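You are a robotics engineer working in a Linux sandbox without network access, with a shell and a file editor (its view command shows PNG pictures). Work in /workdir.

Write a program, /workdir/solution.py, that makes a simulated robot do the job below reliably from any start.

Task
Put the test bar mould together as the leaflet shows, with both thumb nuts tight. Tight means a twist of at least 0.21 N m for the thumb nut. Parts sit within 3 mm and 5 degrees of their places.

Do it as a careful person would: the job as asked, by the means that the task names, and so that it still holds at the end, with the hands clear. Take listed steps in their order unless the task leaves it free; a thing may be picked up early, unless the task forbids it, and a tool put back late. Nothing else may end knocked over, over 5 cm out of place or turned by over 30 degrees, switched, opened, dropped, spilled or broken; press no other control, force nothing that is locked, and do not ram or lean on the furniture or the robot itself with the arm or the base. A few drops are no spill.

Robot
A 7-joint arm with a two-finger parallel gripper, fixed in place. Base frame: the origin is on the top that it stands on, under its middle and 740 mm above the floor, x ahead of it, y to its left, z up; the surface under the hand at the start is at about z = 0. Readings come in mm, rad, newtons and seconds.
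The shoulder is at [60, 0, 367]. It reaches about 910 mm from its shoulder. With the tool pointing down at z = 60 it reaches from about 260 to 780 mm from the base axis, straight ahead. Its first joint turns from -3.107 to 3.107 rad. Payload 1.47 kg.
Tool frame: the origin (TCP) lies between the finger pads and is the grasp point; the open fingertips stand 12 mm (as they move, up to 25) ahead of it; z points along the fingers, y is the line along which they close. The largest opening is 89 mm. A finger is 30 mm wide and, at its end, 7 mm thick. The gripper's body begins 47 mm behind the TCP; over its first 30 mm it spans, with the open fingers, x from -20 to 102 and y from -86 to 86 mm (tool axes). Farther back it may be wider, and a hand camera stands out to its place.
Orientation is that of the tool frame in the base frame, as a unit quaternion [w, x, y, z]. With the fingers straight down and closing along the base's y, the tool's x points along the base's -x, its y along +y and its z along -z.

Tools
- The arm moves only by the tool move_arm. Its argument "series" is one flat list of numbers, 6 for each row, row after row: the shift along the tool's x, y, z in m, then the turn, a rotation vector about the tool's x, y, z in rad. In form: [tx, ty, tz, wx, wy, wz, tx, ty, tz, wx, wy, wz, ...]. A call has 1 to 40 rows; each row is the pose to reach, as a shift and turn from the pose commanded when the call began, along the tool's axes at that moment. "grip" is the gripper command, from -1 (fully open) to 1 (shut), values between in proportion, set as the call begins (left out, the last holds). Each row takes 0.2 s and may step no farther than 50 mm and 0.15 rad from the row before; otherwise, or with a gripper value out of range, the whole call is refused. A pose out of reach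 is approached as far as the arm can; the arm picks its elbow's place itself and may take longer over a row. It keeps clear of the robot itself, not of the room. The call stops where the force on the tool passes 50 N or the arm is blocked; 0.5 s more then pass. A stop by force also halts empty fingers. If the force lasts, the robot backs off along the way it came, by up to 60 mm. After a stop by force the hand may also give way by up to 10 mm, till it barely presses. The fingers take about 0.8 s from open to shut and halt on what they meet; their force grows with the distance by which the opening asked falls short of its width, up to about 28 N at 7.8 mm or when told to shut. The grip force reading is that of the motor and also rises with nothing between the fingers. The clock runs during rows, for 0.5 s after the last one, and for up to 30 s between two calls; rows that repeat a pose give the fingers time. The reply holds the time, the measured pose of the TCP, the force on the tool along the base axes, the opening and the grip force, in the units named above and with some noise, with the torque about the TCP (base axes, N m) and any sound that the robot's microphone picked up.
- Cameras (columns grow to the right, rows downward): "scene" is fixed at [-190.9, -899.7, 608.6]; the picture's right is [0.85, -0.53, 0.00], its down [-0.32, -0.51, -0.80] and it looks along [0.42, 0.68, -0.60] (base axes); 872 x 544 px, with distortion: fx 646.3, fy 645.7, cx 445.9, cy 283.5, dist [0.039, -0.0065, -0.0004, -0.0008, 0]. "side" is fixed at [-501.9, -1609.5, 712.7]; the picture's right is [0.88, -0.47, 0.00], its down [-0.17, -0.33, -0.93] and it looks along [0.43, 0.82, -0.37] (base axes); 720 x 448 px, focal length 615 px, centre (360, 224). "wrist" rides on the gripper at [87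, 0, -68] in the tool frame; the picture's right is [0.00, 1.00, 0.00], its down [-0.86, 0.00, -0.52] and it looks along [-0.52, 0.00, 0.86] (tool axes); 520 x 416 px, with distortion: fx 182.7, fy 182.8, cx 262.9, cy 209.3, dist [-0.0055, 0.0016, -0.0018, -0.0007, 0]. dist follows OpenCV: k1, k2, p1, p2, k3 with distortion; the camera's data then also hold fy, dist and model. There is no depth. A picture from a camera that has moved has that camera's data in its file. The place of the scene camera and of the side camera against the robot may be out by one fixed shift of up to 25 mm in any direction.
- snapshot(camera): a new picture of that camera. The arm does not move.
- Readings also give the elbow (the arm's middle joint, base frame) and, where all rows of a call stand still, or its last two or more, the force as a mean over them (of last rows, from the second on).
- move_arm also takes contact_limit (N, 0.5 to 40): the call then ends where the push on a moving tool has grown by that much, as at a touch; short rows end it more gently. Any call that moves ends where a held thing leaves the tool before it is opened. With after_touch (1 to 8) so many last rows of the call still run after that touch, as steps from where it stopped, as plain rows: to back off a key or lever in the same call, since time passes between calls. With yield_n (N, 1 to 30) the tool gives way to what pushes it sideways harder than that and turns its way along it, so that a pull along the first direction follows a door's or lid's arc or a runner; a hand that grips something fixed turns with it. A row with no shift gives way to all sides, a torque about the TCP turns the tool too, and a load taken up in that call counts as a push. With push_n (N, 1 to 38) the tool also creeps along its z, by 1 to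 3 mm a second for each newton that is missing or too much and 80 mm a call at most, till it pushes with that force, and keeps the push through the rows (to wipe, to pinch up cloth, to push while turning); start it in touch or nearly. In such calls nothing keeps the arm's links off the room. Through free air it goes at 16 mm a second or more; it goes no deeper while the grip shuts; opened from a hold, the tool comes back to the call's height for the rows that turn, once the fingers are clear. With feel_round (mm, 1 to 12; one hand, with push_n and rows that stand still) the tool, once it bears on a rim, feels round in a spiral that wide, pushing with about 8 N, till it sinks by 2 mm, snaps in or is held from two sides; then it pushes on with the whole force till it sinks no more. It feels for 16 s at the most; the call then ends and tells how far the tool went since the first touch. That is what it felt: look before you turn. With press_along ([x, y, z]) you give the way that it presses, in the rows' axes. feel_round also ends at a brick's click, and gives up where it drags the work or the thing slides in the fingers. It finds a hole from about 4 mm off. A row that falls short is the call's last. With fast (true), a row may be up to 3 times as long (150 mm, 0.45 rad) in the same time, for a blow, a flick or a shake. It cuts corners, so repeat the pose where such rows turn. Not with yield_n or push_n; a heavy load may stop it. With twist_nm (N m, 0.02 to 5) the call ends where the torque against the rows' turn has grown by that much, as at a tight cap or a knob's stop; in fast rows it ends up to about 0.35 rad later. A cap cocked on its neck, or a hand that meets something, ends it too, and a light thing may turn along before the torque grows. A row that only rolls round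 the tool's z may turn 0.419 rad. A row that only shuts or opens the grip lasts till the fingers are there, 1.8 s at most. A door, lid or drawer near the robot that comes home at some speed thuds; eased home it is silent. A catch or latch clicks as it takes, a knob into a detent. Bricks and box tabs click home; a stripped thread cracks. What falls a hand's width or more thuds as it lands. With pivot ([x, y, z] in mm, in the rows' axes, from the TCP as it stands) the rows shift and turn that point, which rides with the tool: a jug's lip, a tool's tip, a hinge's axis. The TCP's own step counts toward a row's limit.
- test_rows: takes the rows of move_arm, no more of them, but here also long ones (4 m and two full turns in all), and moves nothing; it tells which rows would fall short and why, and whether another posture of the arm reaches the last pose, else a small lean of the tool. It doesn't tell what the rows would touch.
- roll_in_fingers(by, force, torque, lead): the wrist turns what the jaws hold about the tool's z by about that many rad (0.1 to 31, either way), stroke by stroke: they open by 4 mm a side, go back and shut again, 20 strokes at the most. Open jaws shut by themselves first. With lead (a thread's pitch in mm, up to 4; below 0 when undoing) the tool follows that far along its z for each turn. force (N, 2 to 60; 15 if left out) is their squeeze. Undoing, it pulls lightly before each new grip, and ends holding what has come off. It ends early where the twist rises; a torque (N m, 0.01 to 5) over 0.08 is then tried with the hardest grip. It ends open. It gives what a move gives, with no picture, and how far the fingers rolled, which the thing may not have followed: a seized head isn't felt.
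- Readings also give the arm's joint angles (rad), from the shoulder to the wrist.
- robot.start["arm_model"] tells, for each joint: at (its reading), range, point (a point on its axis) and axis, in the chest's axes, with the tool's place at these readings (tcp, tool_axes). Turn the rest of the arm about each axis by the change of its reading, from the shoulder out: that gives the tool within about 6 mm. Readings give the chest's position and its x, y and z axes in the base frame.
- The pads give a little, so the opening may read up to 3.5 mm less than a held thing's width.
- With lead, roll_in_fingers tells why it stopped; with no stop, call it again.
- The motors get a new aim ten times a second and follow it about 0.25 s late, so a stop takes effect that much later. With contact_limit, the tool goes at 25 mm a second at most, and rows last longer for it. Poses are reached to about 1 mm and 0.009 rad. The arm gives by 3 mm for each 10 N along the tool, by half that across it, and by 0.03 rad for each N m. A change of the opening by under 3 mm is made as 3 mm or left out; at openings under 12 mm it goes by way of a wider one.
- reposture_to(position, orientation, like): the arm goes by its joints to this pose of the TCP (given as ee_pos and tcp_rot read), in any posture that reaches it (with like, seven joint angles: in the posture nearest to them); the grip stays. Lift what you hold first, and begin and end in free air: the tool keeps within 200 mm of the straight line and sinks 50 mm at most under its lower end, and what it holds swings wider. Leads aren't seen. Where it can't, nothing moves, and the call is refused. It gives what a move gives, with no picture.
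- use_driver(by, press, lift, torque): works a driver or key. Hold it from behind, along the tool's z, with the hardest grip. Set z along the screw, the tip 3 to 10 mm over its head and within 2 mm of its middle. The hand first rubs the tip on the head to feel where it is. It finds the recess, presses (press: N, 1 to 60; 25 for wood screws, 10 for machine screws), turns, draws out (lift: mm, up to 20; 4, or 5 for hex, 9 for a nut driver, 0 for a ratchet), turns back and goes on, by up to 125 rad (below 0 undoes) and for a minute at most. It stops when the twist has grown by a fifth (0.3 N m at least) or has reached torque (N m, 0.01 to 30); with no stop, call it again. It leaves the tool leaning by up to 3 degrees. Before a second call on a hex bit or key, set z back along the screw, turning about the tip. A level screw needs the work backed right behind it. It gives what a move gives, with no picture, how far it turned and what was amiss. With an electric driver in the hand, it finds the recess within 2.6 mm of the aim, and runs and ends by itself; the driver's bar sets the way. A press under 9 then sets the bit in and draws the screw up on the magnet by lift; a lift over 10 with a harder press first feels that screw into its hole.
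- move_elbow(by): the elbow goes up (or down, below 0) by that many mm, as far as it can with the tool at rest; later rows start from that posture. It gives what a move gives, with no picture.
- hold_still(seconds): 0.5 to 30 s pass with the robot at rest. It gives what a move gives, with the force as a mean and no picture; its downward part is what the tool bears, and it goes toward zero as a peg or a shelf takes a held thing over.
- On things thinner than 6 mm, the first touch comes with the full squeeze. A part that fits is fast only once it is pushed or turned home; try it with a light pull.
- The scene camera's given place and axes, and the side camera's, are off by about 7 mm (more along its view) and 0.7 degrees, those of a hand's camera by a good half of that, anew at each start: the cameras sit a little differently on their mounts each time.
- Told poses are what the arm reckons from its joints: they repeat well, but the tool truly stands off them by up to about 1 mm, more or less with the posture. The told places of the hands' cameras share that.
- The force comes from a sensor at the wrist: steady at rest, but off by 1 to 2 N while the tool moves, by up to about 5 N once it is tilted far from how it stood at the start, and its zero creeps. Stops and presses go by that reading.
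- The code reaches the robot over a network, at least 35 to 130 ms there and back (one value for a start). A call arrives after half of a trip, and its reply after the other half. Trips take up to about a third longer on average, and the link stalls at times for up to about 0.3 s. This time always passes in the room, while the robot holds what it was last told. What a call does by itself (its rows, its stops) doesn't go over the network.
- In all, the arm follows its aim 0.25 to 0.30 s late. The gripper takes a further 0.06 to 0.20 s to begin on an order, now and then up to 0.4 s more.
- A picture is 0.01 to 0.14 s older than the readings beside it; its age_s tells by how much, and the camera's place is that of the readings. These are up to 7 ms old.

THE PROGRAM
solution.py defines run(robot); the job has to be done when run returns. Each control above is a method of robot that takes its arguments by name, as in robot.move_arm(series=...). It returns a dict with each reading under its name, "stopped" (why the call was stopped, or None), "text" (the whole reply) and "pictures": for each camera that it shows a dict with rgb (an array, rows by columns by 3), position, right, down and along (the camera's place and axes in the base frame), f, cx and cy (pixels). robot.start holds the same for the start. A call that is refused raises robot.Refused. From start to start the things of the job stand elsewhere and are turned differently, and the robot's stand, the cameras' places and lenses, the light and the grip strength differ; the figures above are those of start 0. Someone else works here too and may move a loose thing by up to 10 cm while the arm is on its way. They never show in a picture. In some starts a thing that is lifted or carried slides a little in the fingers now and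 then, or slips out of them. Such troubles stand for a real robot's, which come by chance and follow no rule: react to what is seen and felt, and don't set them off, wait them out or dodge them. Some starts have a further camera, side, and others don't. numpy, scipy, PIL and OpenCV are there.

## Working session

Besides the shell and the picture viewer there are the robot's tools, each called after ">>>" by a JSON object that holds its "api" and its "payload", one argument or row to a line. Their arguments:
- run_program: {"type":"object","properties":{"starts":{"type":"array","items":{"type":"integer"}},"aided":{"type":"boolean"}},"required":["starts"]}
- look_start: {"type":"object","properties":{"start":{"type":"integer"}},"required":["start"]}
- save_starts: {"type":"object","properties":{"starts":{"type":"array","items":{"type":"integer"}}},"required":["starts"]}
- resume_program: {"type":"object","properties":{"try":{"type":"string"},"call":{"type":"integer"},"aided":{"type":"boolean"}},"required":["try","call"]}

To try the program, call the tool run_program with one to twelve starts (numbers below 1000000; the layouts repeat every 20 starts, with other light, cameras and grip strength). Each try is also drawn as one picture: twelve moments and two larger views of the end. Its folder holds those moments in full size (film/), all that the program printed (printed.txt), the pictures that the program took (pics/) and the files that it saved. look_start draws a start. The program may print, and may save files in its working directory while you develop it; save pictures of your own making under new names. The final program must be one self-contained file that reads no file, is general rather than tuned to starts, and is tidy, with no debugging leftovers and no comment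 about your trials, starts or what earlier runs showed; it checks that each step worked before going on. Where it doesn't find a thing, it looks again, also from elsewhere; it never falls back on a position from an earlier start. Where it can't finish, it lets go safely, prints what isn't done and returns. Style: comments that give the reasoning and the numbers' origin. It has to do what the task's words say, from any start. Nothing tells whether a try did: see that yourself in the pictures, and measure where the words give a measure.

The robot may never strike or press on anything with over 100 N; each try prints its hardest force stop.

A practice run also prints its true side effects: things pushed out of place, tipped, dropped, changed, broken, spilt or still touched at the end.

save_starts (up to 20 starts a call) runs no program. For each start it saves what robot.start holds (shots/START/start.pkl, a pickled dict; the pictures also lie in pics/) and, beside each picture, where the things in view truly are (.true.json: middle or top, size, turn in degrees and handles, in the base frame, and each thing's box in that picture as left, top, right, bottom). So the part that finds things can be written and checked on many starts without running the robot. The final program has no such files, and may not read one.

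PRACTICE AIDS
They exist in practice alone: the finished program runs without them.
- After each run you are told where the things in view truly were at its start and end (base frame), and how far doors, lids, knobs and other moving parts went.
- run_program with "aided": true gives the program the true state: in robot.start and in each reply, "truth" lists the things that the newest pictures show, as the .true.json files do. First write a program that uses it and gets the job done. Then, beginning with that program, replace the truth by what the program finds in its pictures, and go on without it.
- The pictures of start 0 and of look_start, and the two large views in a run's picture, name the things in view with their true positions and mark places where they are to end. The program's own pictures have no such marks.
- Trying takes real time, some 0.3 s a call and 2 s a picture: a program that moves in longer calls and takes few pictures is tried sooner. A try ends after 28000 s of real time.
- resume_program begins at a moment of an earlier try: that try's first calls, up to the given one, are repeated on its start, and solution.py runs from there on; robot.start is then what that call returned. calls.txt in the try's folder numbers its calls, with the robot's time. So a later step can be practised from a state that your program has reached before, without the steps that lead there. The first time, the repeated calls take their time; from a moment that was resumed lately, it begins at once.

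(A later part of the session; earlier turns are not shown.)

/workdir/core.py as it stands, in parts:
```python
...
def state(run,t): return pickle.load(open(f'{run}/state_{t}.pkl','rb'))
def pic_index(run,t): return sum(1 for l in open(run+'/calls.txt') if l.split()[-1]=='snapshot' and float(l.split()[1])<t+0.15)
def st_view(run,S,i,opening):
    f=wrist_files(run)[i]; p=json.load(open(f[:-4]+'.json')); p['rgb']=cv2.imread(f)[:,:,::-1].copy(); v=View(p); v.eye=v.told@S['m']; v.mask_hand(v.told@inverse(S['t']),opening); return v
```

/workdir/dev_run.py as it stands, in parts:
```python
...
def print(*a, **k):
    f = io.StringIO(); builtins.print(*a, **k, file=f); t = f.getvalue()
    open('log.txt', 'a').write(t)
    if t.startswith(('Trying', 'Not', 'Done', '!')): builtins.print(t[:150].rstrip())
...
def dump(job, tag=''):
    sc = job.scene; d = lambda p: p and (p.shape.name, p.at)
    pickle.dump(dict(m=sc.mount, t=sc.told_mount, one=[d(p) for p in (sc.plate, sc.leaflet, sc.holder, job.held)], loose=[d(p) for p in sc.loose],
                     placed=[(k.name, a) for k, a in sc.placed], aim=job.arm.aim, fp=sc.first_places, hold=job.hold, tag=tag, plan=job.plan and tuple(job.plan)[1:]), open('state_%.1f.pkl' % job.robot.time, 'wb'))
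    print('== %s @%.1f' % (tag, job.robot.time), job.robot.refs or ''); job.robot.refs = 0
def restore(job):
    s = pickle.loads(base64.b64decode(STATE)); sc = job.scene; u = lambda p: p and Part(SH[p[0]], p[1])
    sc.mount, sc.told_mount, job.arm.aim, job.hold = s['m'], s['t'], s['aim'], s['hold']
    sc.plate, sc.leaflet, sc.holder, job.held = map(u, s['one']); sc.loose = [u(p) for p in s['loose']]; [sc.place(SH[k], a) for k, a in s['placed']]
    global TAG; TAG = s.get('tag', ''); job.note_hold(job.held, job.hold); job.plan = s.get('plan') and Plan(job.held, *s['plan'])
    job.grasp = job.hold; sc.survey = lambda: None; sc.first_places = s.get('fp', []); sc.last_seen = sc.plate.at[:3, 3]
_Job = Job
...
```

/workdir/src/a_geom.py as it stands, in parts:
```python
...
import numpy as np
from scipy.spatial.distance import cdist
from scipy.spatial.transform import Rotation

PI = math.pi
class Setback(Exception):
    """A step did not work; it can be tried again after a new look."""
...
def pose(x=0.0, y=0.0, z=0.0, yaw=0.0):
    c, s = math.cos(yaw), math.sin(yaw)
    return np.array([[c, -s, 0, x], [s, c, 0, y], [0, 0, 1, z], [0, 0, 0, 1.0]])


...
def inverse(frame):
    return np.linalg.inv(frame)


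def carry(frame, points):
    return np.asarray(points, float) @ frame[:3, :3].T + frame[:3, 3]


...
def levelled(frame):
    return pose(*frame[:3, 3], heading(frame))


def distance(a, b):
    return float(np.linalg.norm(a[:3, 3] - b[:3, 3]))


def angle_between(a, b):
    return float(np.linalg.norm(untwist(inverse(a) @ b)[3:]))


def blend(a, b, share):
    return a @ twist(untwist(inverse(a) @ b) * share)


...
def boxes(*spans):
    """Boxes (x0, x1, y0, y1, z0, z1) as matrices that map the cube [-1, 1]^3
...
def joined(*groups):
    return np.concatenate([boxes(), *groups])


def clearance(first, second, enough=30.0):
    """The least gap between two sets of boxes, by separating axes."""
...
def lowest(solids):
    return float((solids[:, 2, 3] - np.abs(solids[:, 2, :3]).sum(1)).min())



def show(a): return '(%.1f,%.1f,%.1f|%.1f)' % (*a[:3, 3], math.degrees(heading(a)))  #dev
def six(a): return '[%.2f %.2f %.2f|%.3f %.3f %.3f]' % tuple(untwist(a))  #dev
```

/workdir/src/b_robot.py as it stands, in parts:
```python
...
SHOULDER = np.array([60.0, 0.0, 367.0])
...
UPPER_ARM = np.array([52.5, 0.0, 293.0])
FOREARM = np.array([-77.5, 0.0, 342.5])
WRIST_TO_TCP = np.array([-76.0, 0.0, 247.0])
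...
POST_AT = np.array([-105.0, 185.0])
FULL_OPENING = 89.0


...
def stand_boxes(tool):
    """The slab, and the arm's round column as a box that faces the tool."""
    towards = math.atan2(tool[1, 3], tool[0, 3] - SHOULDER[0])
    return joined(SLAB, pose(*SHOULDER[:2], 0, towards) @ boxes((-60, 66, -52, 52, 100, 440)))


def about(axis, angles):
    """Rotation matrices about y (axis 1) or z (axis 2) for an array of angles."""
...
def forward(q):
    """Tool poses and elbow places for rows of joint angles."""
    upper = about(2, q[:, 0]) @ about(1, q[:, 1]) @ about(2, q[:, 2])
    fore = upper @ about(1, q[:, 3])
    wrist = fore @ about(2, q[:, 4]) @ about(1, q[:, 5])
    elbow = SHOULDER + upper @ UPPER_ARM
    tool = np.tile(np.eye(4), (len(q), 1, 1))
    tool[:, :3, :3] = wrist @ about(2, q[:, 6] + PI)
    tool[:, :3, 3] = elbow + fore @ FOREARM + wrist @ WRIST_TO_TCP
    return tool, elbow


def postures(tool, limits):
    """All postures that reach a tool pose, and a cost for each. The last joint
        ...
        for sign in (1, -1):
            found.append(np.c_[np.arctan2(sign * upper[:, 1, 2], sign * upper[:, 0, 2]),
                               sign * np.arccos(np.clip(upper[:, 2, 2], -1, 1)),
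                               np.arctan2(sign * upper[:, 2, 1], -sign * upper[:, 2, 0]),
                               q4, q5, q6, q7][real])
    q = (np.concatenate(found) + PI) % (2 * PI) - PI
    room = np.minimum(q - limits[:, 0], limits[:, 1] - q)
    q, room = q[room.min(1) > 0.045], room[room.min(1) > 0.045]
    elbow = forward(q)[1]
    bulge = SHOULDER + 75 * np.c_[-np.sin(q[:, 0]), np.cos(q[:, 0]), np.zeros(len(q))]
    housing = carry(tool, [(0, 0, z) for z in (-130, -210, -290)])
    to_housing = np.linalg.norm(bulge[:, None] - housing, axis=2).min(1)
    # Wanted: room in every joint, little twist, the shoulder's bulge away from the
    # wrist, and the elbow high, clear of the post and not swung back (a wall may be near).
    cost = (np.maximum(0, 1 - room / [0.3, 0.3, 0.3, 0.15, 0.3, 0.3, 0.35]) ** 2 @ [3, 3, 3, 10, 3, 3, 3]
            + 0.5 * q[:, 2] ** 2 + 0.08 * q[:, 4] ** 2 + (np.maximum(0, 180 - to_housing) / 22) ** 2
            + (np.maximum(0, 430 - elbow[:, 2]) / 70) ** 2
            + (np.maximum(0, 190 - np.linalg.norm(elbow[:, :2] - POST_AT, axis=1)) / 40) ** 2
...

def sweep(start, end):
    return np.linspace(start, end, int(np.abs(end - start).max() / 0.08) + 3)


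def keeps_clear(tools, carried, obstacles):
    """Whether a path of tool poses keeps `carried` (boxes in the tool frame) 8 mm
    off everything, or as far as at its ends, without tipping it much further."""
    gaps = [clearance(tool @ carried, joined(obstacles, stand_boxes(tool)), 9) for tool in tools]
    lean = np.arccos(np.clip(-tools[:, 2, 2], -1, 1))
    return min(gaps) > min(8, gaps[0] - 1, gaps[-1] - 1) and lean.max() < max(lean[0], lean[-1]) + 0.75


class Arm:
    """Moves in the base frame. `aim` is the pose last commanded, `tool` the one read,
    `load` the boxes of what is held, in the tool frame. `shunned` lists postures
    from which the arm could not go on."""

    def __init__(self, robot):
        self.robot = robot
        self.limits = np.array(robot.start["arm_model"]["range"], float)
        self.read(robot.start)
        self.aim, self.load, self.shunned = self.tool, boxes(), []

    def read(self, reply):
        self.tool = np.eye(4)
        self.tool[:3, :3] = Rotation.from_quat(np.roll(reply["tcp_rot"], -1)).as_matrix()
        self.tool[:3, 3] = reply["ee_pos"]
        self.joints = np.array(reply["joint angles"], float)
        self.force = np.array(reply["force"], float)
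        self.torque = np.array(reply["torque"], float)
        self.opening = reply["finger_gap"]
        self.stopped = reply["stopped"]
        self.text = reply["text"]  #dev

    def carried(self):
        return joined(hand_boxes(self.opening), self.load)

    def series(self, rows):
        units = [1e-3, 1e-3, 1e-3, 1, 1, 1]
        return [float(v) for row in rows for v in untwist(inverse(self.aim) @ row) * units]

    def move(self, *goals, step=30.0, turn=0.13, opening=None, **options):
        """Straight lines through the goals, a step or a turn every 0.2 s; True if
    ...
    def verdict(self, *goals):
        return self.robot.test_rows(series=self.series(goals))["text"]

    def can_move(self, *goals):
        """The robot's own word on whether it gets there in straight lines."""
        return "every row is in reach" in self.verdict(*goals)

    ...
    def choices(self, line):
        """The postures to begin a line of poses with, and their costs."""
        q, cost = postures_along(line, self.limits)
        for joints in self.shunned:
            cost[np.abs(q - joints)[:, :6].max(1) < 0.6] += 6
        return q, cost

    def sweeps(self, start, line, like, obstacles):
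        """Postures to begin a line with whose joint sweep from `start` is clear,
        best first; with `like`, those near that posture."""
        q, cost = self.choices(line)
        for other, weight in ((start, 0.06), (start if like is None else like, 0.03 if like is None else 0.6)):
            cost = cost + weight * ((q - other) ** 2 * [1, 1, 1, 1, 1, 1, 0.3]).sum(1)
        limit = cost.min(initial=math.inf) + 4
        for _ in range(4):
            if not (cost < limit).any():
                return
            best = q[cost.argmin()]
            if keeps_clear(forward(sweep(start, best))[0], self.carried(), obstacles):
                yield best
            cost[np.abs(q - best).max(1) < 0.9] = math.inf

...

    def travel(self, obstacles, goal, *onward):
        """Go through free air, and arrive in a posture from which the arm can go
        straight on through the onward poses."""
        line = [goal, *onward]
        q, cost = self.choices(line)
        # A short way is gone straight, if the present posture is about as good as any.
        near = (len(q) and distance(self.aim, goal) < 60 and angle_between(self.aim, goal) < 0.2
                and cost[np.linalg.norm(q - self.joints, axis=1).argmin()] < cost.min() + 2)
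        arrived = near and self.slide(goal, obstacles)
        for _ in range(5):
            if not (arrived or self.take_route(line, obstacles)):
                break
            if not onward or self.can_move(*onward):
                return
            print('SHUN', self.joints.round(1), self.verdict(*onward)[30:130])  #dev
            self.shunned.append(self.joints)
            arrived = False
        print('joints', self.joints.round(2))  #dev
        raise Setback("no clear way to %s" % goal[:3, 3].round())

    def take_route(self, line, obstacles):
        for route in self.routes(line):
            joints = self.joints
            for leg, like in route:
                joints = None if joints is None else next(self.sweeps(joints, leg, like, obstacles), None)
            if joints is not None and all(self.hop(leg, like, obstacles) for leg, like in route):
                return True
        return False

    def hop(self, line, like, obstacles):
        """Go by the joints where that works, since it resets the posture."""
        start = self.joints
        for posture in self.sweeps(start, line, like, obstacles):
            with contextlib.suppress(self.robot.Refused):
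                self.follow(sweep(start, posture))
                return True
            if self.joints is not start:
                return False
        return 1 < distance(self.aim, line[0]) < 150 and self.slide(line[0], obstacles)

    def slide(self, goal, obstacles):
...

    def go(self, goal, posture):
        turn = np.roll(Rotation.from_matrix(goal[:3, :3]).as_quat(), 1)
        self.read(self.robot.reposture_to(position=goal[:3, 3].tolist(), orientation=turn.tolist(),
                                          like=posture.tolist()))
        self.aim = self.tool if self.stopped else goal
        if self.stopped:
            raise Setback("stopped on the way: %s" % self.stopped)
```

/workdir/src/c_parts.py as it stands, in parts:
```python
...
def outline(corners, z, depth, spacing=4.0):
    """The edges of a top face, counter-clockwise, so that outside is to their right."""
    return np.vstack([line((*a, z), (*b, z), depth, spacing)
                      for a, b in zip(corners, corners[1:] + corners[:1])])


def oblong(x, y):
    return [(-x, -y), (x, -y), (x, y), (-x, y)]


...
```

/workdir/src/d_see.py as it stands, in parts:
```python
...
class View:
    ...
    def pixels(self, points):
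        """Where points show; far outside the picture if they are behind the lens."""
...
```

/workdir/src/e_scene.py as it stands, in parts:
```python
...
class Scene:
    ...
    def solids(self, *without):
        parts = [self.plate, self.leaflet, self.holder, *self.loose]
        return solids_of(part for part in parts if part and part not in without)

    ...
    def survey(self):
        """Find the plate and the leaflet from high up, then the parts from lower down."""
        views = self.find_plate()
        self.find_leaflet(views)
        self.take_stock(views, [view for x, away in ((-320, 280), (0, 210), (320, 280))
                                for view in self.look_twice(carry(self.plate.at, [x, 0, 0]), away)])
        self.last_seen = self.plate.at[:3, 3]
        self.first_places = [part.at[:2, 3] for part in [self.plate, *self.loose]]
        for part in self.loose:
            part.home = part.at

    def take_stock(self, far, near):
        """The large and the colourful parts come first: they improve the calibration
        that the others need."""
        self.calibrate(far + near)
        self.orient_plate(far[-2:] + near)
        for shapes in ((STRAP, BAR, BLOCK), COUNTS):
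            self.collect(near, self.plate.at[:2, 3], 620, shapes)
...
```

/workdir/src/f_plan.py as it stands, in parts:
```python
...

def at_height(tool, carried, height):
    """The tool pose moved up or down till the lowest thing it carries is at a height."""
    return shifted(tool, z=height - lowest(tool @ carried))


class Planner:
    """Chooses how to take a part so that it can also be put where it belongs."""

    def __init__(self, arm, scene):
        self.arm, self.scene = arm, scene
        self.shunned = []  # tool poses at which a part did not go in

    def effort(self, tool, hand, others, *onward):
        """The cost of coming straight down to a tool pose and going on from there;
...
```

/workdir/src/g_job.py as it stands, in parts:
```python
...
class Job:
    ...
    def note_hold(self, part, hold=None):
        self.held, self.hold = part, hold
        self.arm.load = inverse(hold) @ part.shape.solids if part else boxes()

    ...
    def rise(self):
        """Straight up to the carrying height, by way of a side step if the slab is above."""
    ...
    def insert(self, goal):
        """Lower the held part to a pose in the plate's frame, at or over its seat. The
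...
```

View /workdir/v/a.png

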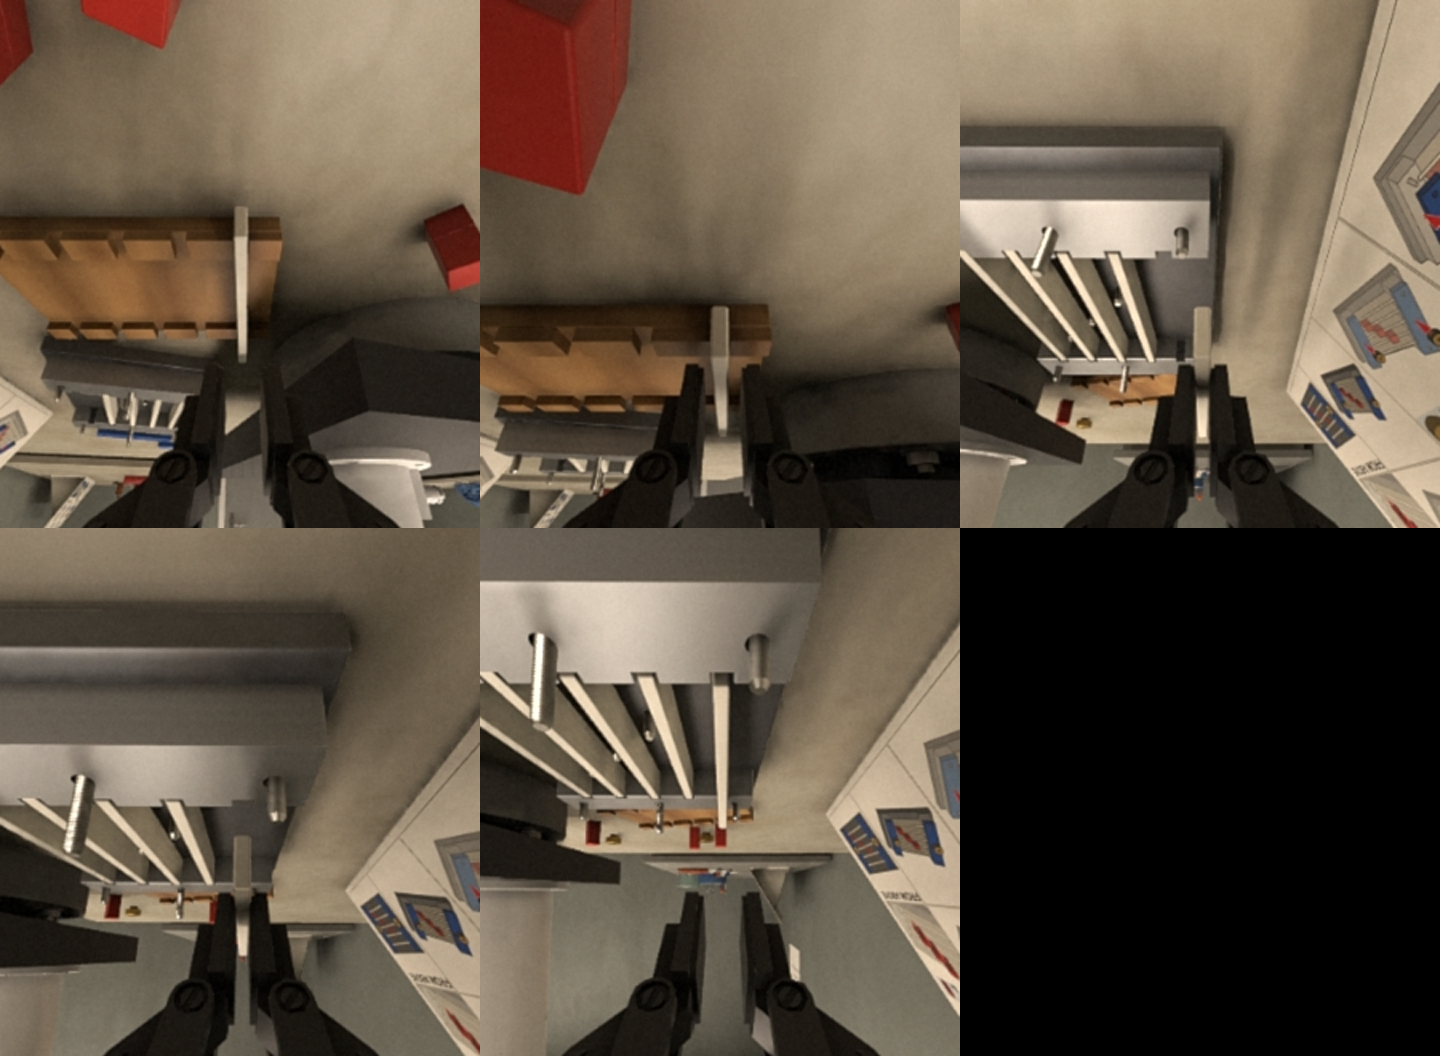

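```bash
cd /workdir; cat fake.py; python3 - <<'P'
s=open('src/b_robot.py').read()
def sub(a,b):
    global s; assert s.count(a)==1,(a,s.count(a)); s=s.replace(a,b)
sub('''FULL_OPENING = 89.0
''','''FOREARM_BOX = boxes((-130, -25, -55, 55, 0, 392))
FULL_OPENING = 89.0
''')
sub('''    """Tool poses and elbow places for rows of joint angles."""''','''    """Poses of the tool and of the forearm (at the elbow) for rows of joint angles."""''')
sub('''    elbow = SHOULDER + upper @ UPPER_ARM
    tool = np.tile(np.eye(4), (len(q), 1, 1))
    tool[:, :3, :3] = wrist @ about(2, q[:, 6] + PI)
    tool[:, :3, 3] = elbow + fore @ FOREARM + wrist @ WRIST_TO_TCP
    return tool, elbow
''','''    tool, forearm = np.tile(np.eye(4), (2, len(q), 1, 1))
    forearm[:, :3, :3], forearm[:, :3, 3] = fore, SHOULDER + upper @ UPPER_ARM
    tool[:, :3, :3] = wrist @ about(2, q[:, 6] + PI)
    tool[:, :3, 3] = forearm[:, :3, 3] + fore @ FOREARM + wrist @ WRIST_TO_TCP
    return tool, forearm
''')
sub("elbow = forward(q)[1]\n","elbow = forward(q)[1][:, :3, 3]\n")
a=s.index('def sweep(start, end):'); b=s.index('class Arm:')
s=s[:a]+'''def sweep(start, end):
    return np.linspace(start, end, int(np.abs(end - start).max() / 0.08) + 3)


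def thinned(q, cost, spacing, most):
    """The cheapest of some postures that lie a spacing apart, and their costs."""
    chosen, left = [], cost.copy()
    while len(chosen) < most and (left < math.inf).any():
        chosen.append(left.argmin())
        left[np.abs(q - q[chosen[-1]]).max(1) < spacing] = math.inf
    return q[chosen], cost[chosen]


class Trip:
    """Finds a way through free air, as joint sweeps from posture to posture. Close to
    its column the arm is folded tight and can't turn the wrist over, so the way may
    have to lead out and back. In case a load slips, it is kept level, low and over the table."""

    # What a radian of each joint counts for in a way's length.
    WEIGHTS = np.array([1.2, 1.2, 0.8, 1.0, 0.7, 0.8, 0.4])

    def __init__(self, arm, obstacles):
        self.arm, self.obstacles, self.carried, self.loaded = arm, obstacles, arm.carried(), len(arm.load) > 0
        self.refused, self.random = np.zeros((0, 7)), np.random.default_rng(0)

    def gap(self, tool):
        return clearance(tool @ self.carried, joined(self.obstacles, stand_boxes(tool)), 12)

    def overhang(self, tool):
        """How far the tool is outside the area that is known to be table."""
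        return -cv2.pointPolygonTest(self.arm.table, tool[:2, 3].tolist(), True) if self.loaded else 0

    def clear(self, tools):
        """Whether a path of tool poses keeps 8 mm off everything, or as far as at its
        ends. From an end that seems to be inside something, it has 40 mm to get out."""
        needs = np.full(len(tools), 8.0)
        for end in tools[[0, -1]]:
            gap, away = self.gap(end), np.linalg.norm(tools[:, :3, 3] - end[:3, 3], axis=1)
            needs = np.minimum(needs, gap - 1 + max(0, -gap) * away / 40)
        return all(self.gap(tool) > need for tool, need in zip(tools[1:-1], needs[1:-1]))

    def passable(self, start, end):
        path = sweep(start, end)
        tools, forearms = forward(path)
        lean, height = np.arccos(np.clip(-tools[:, 2, 2], -1, 1)), tools[:, 2, 3]
        overhang = np.maximum(0, [self.overhang(tool) for tool in tools])
        limits = (0.2, 40, 20) if self.loaded else (0.7, 200, 1)
        return (all(values.max() < values[[0, -1]].max() + limit for values, limit in zip((lean, height, overhang), limits))
                and cdist(path[1:], self.refused, "chebyshev").min(initial=1) > 0.15
                and clearance(forearms @ FOREARM_BOX, self.obstacles, 1) > 0 and self.clear(tools))

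    def stations(self, goal, count, spread):
        """Postures scattered round the way to a goal, and their costs."""
        ends = [self.arm.aim, goal]
        tilts = [inverse(levelled(end)) @ end for end in ends]
        polar = np.array([(math.hypot(x, y), math.atan2(y, x), lowest(end @ self.carried))
                          for end in ends for x, y in [end[:2, 3] - SHOULDER[:2]]])
        for share, yaw, noise in zip(*self.random.random((2, count)), self.random.normal(0, spread, (count, 3))):
            radius, bearing, height = (1 - share) * polar[0] + share * polar[1]
            place = pose(*SHOULDER[:2], 0, bearing) @ pose(radius + noise[0] + spread / 2, noise[1], 0, 2 * PI * yaw)
            lift = abs(noise[2]) / (4 if self.loaded else 1)
            tool = at_height(place @ blend(*tilts, share), self.carried, height + lift)
            if self.overhang(tool) < 20 and self.gap(tool) > 10:
                q, cost = thinned(*postures(tool, self.arm.limits), 0.6, 8)
                yield from zip(q, cost + self.loaded * lift / 15)

    def shortest(self, q, cost, ends):
        """The best path from the first of some postures to one of the next `ends`, or
        None. A sweep between neighbours is checked only when a path needs it."""
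        near = cKDTree(q * self.WEIGHTS).query(q * self.WEIGHTS, min(22, len(q)))[1]
        pairs = np.vstack([np.c_[np.repeat(near[:, 0], near.shape[1]), near.ravel()], [(0, k + 1) for k in range(ends)]])
        first, second = np.unique(np.sort(pairs), axis=0).T
        lengths = 0.1 + np.linalg.norm((q[first] - q[second]) * self.WEIGHTS, axis=1) * (1 + 0.1 * (cost[first] + cost[second]))
        graph, passed = csr_matrix((lengths, (first, second)), (len(q), len(q))), set()
        for _ in range(200):
            totals, before = dijkstra(graph, directed=False, indices=0, return_predecessors=True)
            path = [1 + np.argmin((totals + 2 * cost)[1:ends + 1])]
            if totals[path[0]] == math.inf:
                break
            while path[0]:
                path.insert(0, before[path[0]])
            for edge in (tuple(sorted(pair)) for pair in zip(path, path[1:])):
                if edge not in passed and not self.passable(*q[list(edge)]):
                    graph[edge] = math.inf
                    break
                passed.add(edge)
            else:
                return list(q[path])
        return None

    def plan(self, line):
        """The postures to go through to the start of a line of poses, or None. The
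        search begins with direct sweeps to the best postures, and widens."""
        ends, strain = self.arm.choices(line)
        strain[cdist(ends, self.refused, "chebyshev").min(1, initial=1) < 0.2] = math.inf
        ends, strain = thinned(ends, strain, 0.35, 16)
        stations = []
        for count, spread, leeway in ((0, 0, 0.7), (80, 35, 1.5), (160, 70, 3), (320, 120, 6)) if len(ends) else ():
            stations += self.stations(line[0], count, spread)
            good = [pair for pair in zip(ends, strain) if pair[1] < strain[0] + leeway]
            path = self.shortest(*map(np.array, zip((self.arm.joints, 0.0), *good, *stations)), len(good))
            if path:
                # Corners are cut where a longer sweep is clear too.
                kept = [0]
                while kept[-1] < len(path) - 1:
                    kept.append(next(k for k in range(len(path) - 1, 0, -1)
                                     if k == kept[-1] + 1 or self.passable(path[kept[-1]], path[k])))
                if count: print('trip', count, len(path), len(kept), '%.1f' % (strain[np.abs(ends - path[-1]).sum(1).argmin()] - strain[0]))  #dev
                return [path[k] for k in kept[1:]]
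        return None


'''+s[b:]
a=s.index('    def sweeps(self'); b=s.index('    def go(self')
s=s[:a]+'''    def travel(self, obstacles, goal, *onward):
        """Go through free air, and arrive in a posture from which the arm can go
        straight on through the onward poses."""
        line, trip = [goal, *onward], Trip(self, obstacles)
        q, cost = self.choices(line)
        # A short way is gone straight, if the present posture is about as good as any.
        if (len(q) and distance(self.aim, goal) < 60 and angle_between(self.aim, goal) < 0.2
                and cost[np.linalg.norm(q - self.joints, axis=1).argmin()] < cost.min() + 2 and self.slide(trip, line)):
            return
        for _ in range(8):
            path = trip.plan(line)
            if path is None:
                break
            if all(self.follow(trip, posture) for posture in path):
                if not onward or self.can_move(*onward):
                    return
                print('SHUN', self.joints.round(1), self.verdict(*onward)[30:130])  #dev
                self.shunned.append(self.joints)
                trip.refused = np.vstack([trip.refused, path[-1]])
            elif distance(self.aim, goal) < 120 and self.slide(trip, line):
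                return
        print('joints', self.joints.round(2))  #dev
        raise Setback("no clear way to %s" % goal[:3, 3].round())

    def slide(self, trip, line):
        """Go straight to the start of a line, if that is clear and the robot says that it can go on."""
        tools = np.array([blend(self.aim, line[0], share) for share in np.linspace(0, 1, 9)])
        return trip.clear(tools) and self.can_move(*line) and self.move(line[0])

    def follow(self, trip, posture):
        """Sweep to a posture in pieces, so that the robot keeps to the way that was
        checked; False if it refuses one. With a load, it takes no piece that tips
        the tool by over 0.35 rad."""
        path = sweep(self.joints, posture)
        tools = forward(path)[0]
        tipping = np.linalg.norm(np.diff(tools[:, 2, :3], axis=0), axis=1)
        pace = np.abs((path[1] - path[0]) * Trip.WEIGHTS).max() / (0.6 if trip.loaded else 1.5)
        progress = np.cumsum(np.maximum(tipping / 0.3, pace))
        count = math.ceil(progress[-1])
        for k in [*np.searchsorted(progress, progress[-1] * np.arange(1, count) / count) + 1, -1]:
            try:
                self.go(tools[k], path[k])
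            except self.robot.Refused:
                trip.refused = np.vstack([trip.refused, path[k]])
                return False
        return True

'''+s[b:]
sub('''    `load` the boxes of what is held, in the tool frame. `shunned` lists postures
    from which the arm could not go on."""''','''    `load` the boxes of what is held, in the tool frame. `shunned` lists postures
    from which the arm could not go on. `table` is the outline of what is known to be table."""''')
sub("self.aim, self.load, self.shunned = self.tool, boxes(), []","self.aim, self.load, self.shunned, self.table = self.tool, boxes(), [], None")
open('src/b_robot.py','w').write(s)

s=open('src/f_plan.py').read()
a=s.index('def at_height'); b=s.index('class Planner'); fn=s[a:b]; s=s[:a]+s[b:]
open('src/f_plan.py','w').write(s)
s=open('src/a_geom.py').read()
sub('''

def show(a)''','''
'''+fn+'def show(a)')
sub('from scipy.spatial.distance import cdist\n','from scipy.sparse import csr_matrix\nfrom scipy.sparse.csgraph import dijkstra\nfrom scipy.spatial import cKDTree\nfrom scipy.spatial.distance import cdist\n')
open('src/a_geom.py','w').write(s)
s=open('src/e_scene.py').read()
sub('''        for part in self.loose:
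            part.home = part.at
''','''        for part in self.loose:
            part.home = part.at
        self.outline_table()

    def outline_table(self):
        """The table reaches at least as far as the things on it."""
        corners = [carry(box, [(x, y, -1) for x, y in oblong(1, 1)]) for box in self.solids()]
        self.arm.table = cv2.convexHull(np.vstack([SHOULDER, *corners])[:, :2].astype(np.float32))
''')
open('src/e_scene.py','w').write(s)
P
```

```text
from core import *
import sys,time,io
class Fake:
    class Refused(Exception): pass
    def __init__(s,i):
        s.start=pickle.load(open(f'/workdir/shots/{i}/start.pkl','rb')); s.lim=np.array(s.start['arm_model']['range'])
        s.q=np.array(s.start['joint angles']); s.T=forward(s.q[None])[0][0]; s.gap=89; s.n=0; s.log=[]; s.width=0
    def reply(s):
        return dict(tcp_rot=np.roll(Rotation.from_matrix(s.T[:3,:3]).as_quat(),1),ee_pos=s.T[:3,3].copy(),force=[0,0,0],torque=[0,0,0],finger_gap=s.gap,stopped=None,text='every row is in reach',**{'joint angles':s.q})
    def move_arm(s,series,grip=None,**k):
        r=np.array(series).reshape(-1,6)*[1e3,1e3,1e3,1,1,1]; T0=s.arm.aim
        for x in r:
            s.T=T0@twist(x); q,c=postures(s.T,s.lim)
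            if len(q): s.q=q[np.abs(q-s.q).sum(1).argmin()]
        if grip is not None: s.gap=max(s.width,(1-grip)/2*89)
        return s.reply()
    def test_rows(s,series): s.n+=1; return s.reply()
    def reposture_to(s,position,orientation,like):
        s.q=np.array(like); s.T=np.eye(4); s.T[:3,:3]=Rotation.from_quat(np.roll(orientation,-1)).as_matrix(); s.T[:3,3]=position; s.log.append(position); return s.reply()
def world(i):
    r=Fake(i); j=Job(r); r.arm=j.arm; sc=j.scene; sc.plate,sc.leaflet,sc.loose=truth(i)
    if sc.leaflet is None: sc.leaflet=Part(LEAFLET,sc.plate.at@pose(0,320-96.5))
    for p in sc.loose:
        if p.shape is BAR and carry(inverse(p.at),sc.plate.at[:3,3])[1]>0: p.at=p.at@pose(yaw=PI)
    d=[p.at for p in sc.loose if p.shape is DIVIDER]; sc.holder=Part(HOLDER,pose(*np.mean(d,0)[:2,3],0,heading(d[0])))
    sc.told_mount=NOM; sc.first_places=[p.at[:2,3] for p in [sc.plate,*sc.loose]]
    return r,j
if __name__=='__main__':
  for i in map(int,sys.argv[1:]):
    r,j=world(i); sc=j.scene; arm=j.arm; out=[]; t=time.time()
    for shape,places in seats():
        for seat in sorted(places,key=lambda at:(sc.plate.at@at)[0,3]):
            parts=[p for p in sc.loose if p.shape is shape]; part=parts[0]
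            goals=[(0,seat)]+([(z/3,pose(z=z)@seat) for z in (4,8,12,15)] if shape is DIVIDER else [])
            r.width=0; arm.grip(shape.opening); r.n=0
            with contextlib.redirect_stdout(io.StringIO()) as f: plan=j.planner.choose(parts,goals)
            msg=shape.name.split()[-1][:3]
            if plan:
                part,part.at,hold,goal=plan; msg+='%.0f'%float(f.getvalue().split()[1]); r.log=[]
                try:
                    j.travel(part.at@hold); msg+=':%d'%len(r.log); r.log=[]; arm.move(part.at@hold); r.width=shape.width; arm.grip(0); j.note_hold(part,hold); sc.loose.remove(part); j.rise()
                    aside=sc.plate.at@shifted(goal,x=-goal[0,3])@hold; o=aside[:2,3]-SHOULDER[:2]
                    arm.travel(sc.obstacles(),j.over(shifted(aside,*(25*o/np.linalg.norm(o))))); j.travel(sc.plate.at@goal@hold); msg+='%d'%len(r.log); arm.move(sc.plate.at@goal@hold)
                except Setback as e: msg+=' NOWAY'
                j.note_hold(None); j.rise()
            else: msg+=' NOPLAN'
            if part in sc.loose: sc.loose.remove(part)
            sc.place(shape,seat)
            if shape is NUT:
                with contextlib.redirect_stdout(io.StringIO()) as f: a,b=j.planner.stroke(seat)
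                msg+=' s%s/%.1f'%(f.getvalue().split()[1],angle_between(a,b))
            out.append(msg)
    print(i,round(time.time()-t),' '.join(out),flush=True)
```

```bash
cd /workdir; sed -i 's/^    return r,j$/    sc.outline_table(); return r,j/' fake.py; sed -i 's/sc.last_seen = sc.plate.at\[:3, 3\]$/sc.last_seen = sc.plate.at[:3, 3]; job.arm.table = s.get("table") if "table" in s else cv2.convexHull(np.vstack([SHOULDER[:2], *[np.array(p) + d for p in sc.first_places for d in oblong(30, 30)], sc.leaflet.at[:2, 3]]).astype(np.float32))/; s/hold=job.hold, tag=tag,/hold=job.hold, tag=tag, table=job.arm.table,/' dev_run.py
python3 - <<'P'
s=open('/workdir/fake.py').read()
s=s.replace("                try:\n                    j.travel(part","                t0=time.time(); f2=io.StringIO()\n                try:\n                  with contextlib.redirect_stdout(f2):\n                    j.travel(part")
s=s.replace("                j.note_hold(None); j.rise()","                msg+=''.join('[%s]'%l.split()[1] for l in f2.getvalue().splitlines() if l.startswith('trip') and l.split()[1]!='80')+'/%.0fs'%(time.time()-t0)\n                j.note_hold(None); j.rise()")
open('/workdir/fake.py','w').write(s)
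P
export OMP_NUM_THREADS=1 OPENBLAS_NUM_THREADS=1; (python3 fake.py 14 17 10 & python3 fake.py 2 0 8; wait) 2>&1 | cut -c1-420
```

```text
2 50 bar1:23/0s bar1:23/0s div11:211[160]/2s div4:33/0s div4:12/0s div3:12/0s div2:18/0s blo3:34/0s blo4:12/0s blo3:12/0s str3:13/0s str2:23/0s nut1:13/0s s1.3/2.8 nut0:14/0s s-0.2/2.8
14 56 bar1:23/0s bar6:310[160]/1s div12:55/0s div4:53/0s div4:11/0s div3:11/0s div2:14/0s blo2:32/0s blo3:13/0s blo3:13/0s str2:33/0s str6:14/0s nut0:34/0s s-0.3/2.8 nut1:13/0s s1.3/2.8
0 29 bar1:21/0s bar5:14/0s div1:32/0s div2:22/0s div2:12/0s div2:12/0s div2:12/0s blo1:12/0s blo2:23/0s blo2:62/0s str2:22/0s str2:13/0s nut0:23/0s s-1.8/2.8 nut0:14/0s s-1.7/2.8
8 34 bar1:14/0s bar2:22/0s div1:23/0s div2:14/0s div2:23/0s div2:11/0s div2:21/0s blo1:13/0s blo2:24/0s blo2:31/0s str2:23/0s str2:12/0s nut0:13/0s s-1.8/2.8 nut1:24/0s s-1.8/2.8
17 58 bar1:22/0s bar1:13/0s div9:12/0s div3:12/0s div3:12/0s div4:12/0s div7:12/0s blo2:13/0s blo3:12/0s blo NOPLAN str3:13/0s str2:14/0s nut1:25/0s s1.3/2.8 nut0:13/0s s-1.8/2.8
10 34 bar1:22/0s bar6:115/1s div1:32/0s div2:11/0s div2:11/0s div2:23/0s div2:13/0s blo1:13/0s blo2:24/0s blo2:22/0s str2:15/0s str2:25/0s nut0:24/0s s-1.8/2.8 nut0:14/0s s-0.3/2.8
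```

```bash
cd /workdir; cat > t24.py <<'P'
from core import *
def views(run,t,n,opening):
    run='runs/'+run; S=state(run,t); i=pic_index(run,t); return S,[st_view(run,S,k,opening) for k in range(i,i+n)]
def draw(v,pts,c,r=40,sc=5,gain=1):
    u=v.pixels(np.array([c],float))[0].astype(int); x0,y0=np.clip(u-r,0,[520-2*r,416-2*r])
    im=cv2.resize((255*(v.rgb[y0:y0+2*r,x0:x0+2*r,::-1]/255.)**gain).astype(np.uint8),None,fx=sc,fy=sc,interpolation=cv2.INTER_CUBIC)
    for p in v.pixels(pts): cv2.circle(im,tuple(int(a) for a in (p-[x0,y0]+.5)*sc),1,(0,255,0),-1)
    return im
if __name__=='__main__':
    S,V=views('028_start14',527.7,4,40); row=[]
    at=pose(299,-196,13.4,math.radians(-138))
    import sys
    nutv=V
    row=[draw(v,np.zeros((0,3)),[299,-196,13],30,6) for v in V]
    S,V=views('028_start10',418.7,40,30); V=[v for v in V if np.linalg.norm(v.eye[:3,3]-[232,-324,9])<230 and abs(v.pixels(np.array([[232,-324,9.]]))[0]-[260,170]).max()<170][:4]
    row2=[draw(v,np.zeros((0,3)),[232,-324,9],30,6,0.5) for v in V]+[row[0]*0]*(4-len(V))
    S,V=views('028_start17',345.1,30,30); H=S['one'][2][1]; V=[v for v in V if np.linalg.norm(v.eye[:3,3]-H[:3,3])<300 and abs(v.pixels(H[None,:3,3])[0]-[260,150]).max()<120][:2]
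    pts=np.vstack([outline(oblong(50,85),11.5,0,3)[:,:3]]+[line((x,-85,19),(x,85,19),0,3)[:,:3] for x in (-50,-40,40,50)])
    row3=[draw(v,carry(H,pts),H[:3,3],120,3) for v in V]; row3+=[np.zeros((720,720,3),np.uint8)]*(2-len(V))
    cv2.imwrite('v/a.png',np.vstack([np.hstack(row),np.hstack(row2),np.hstack(row3)]))
P
python3 t24.py
```

```text
(no output)
```

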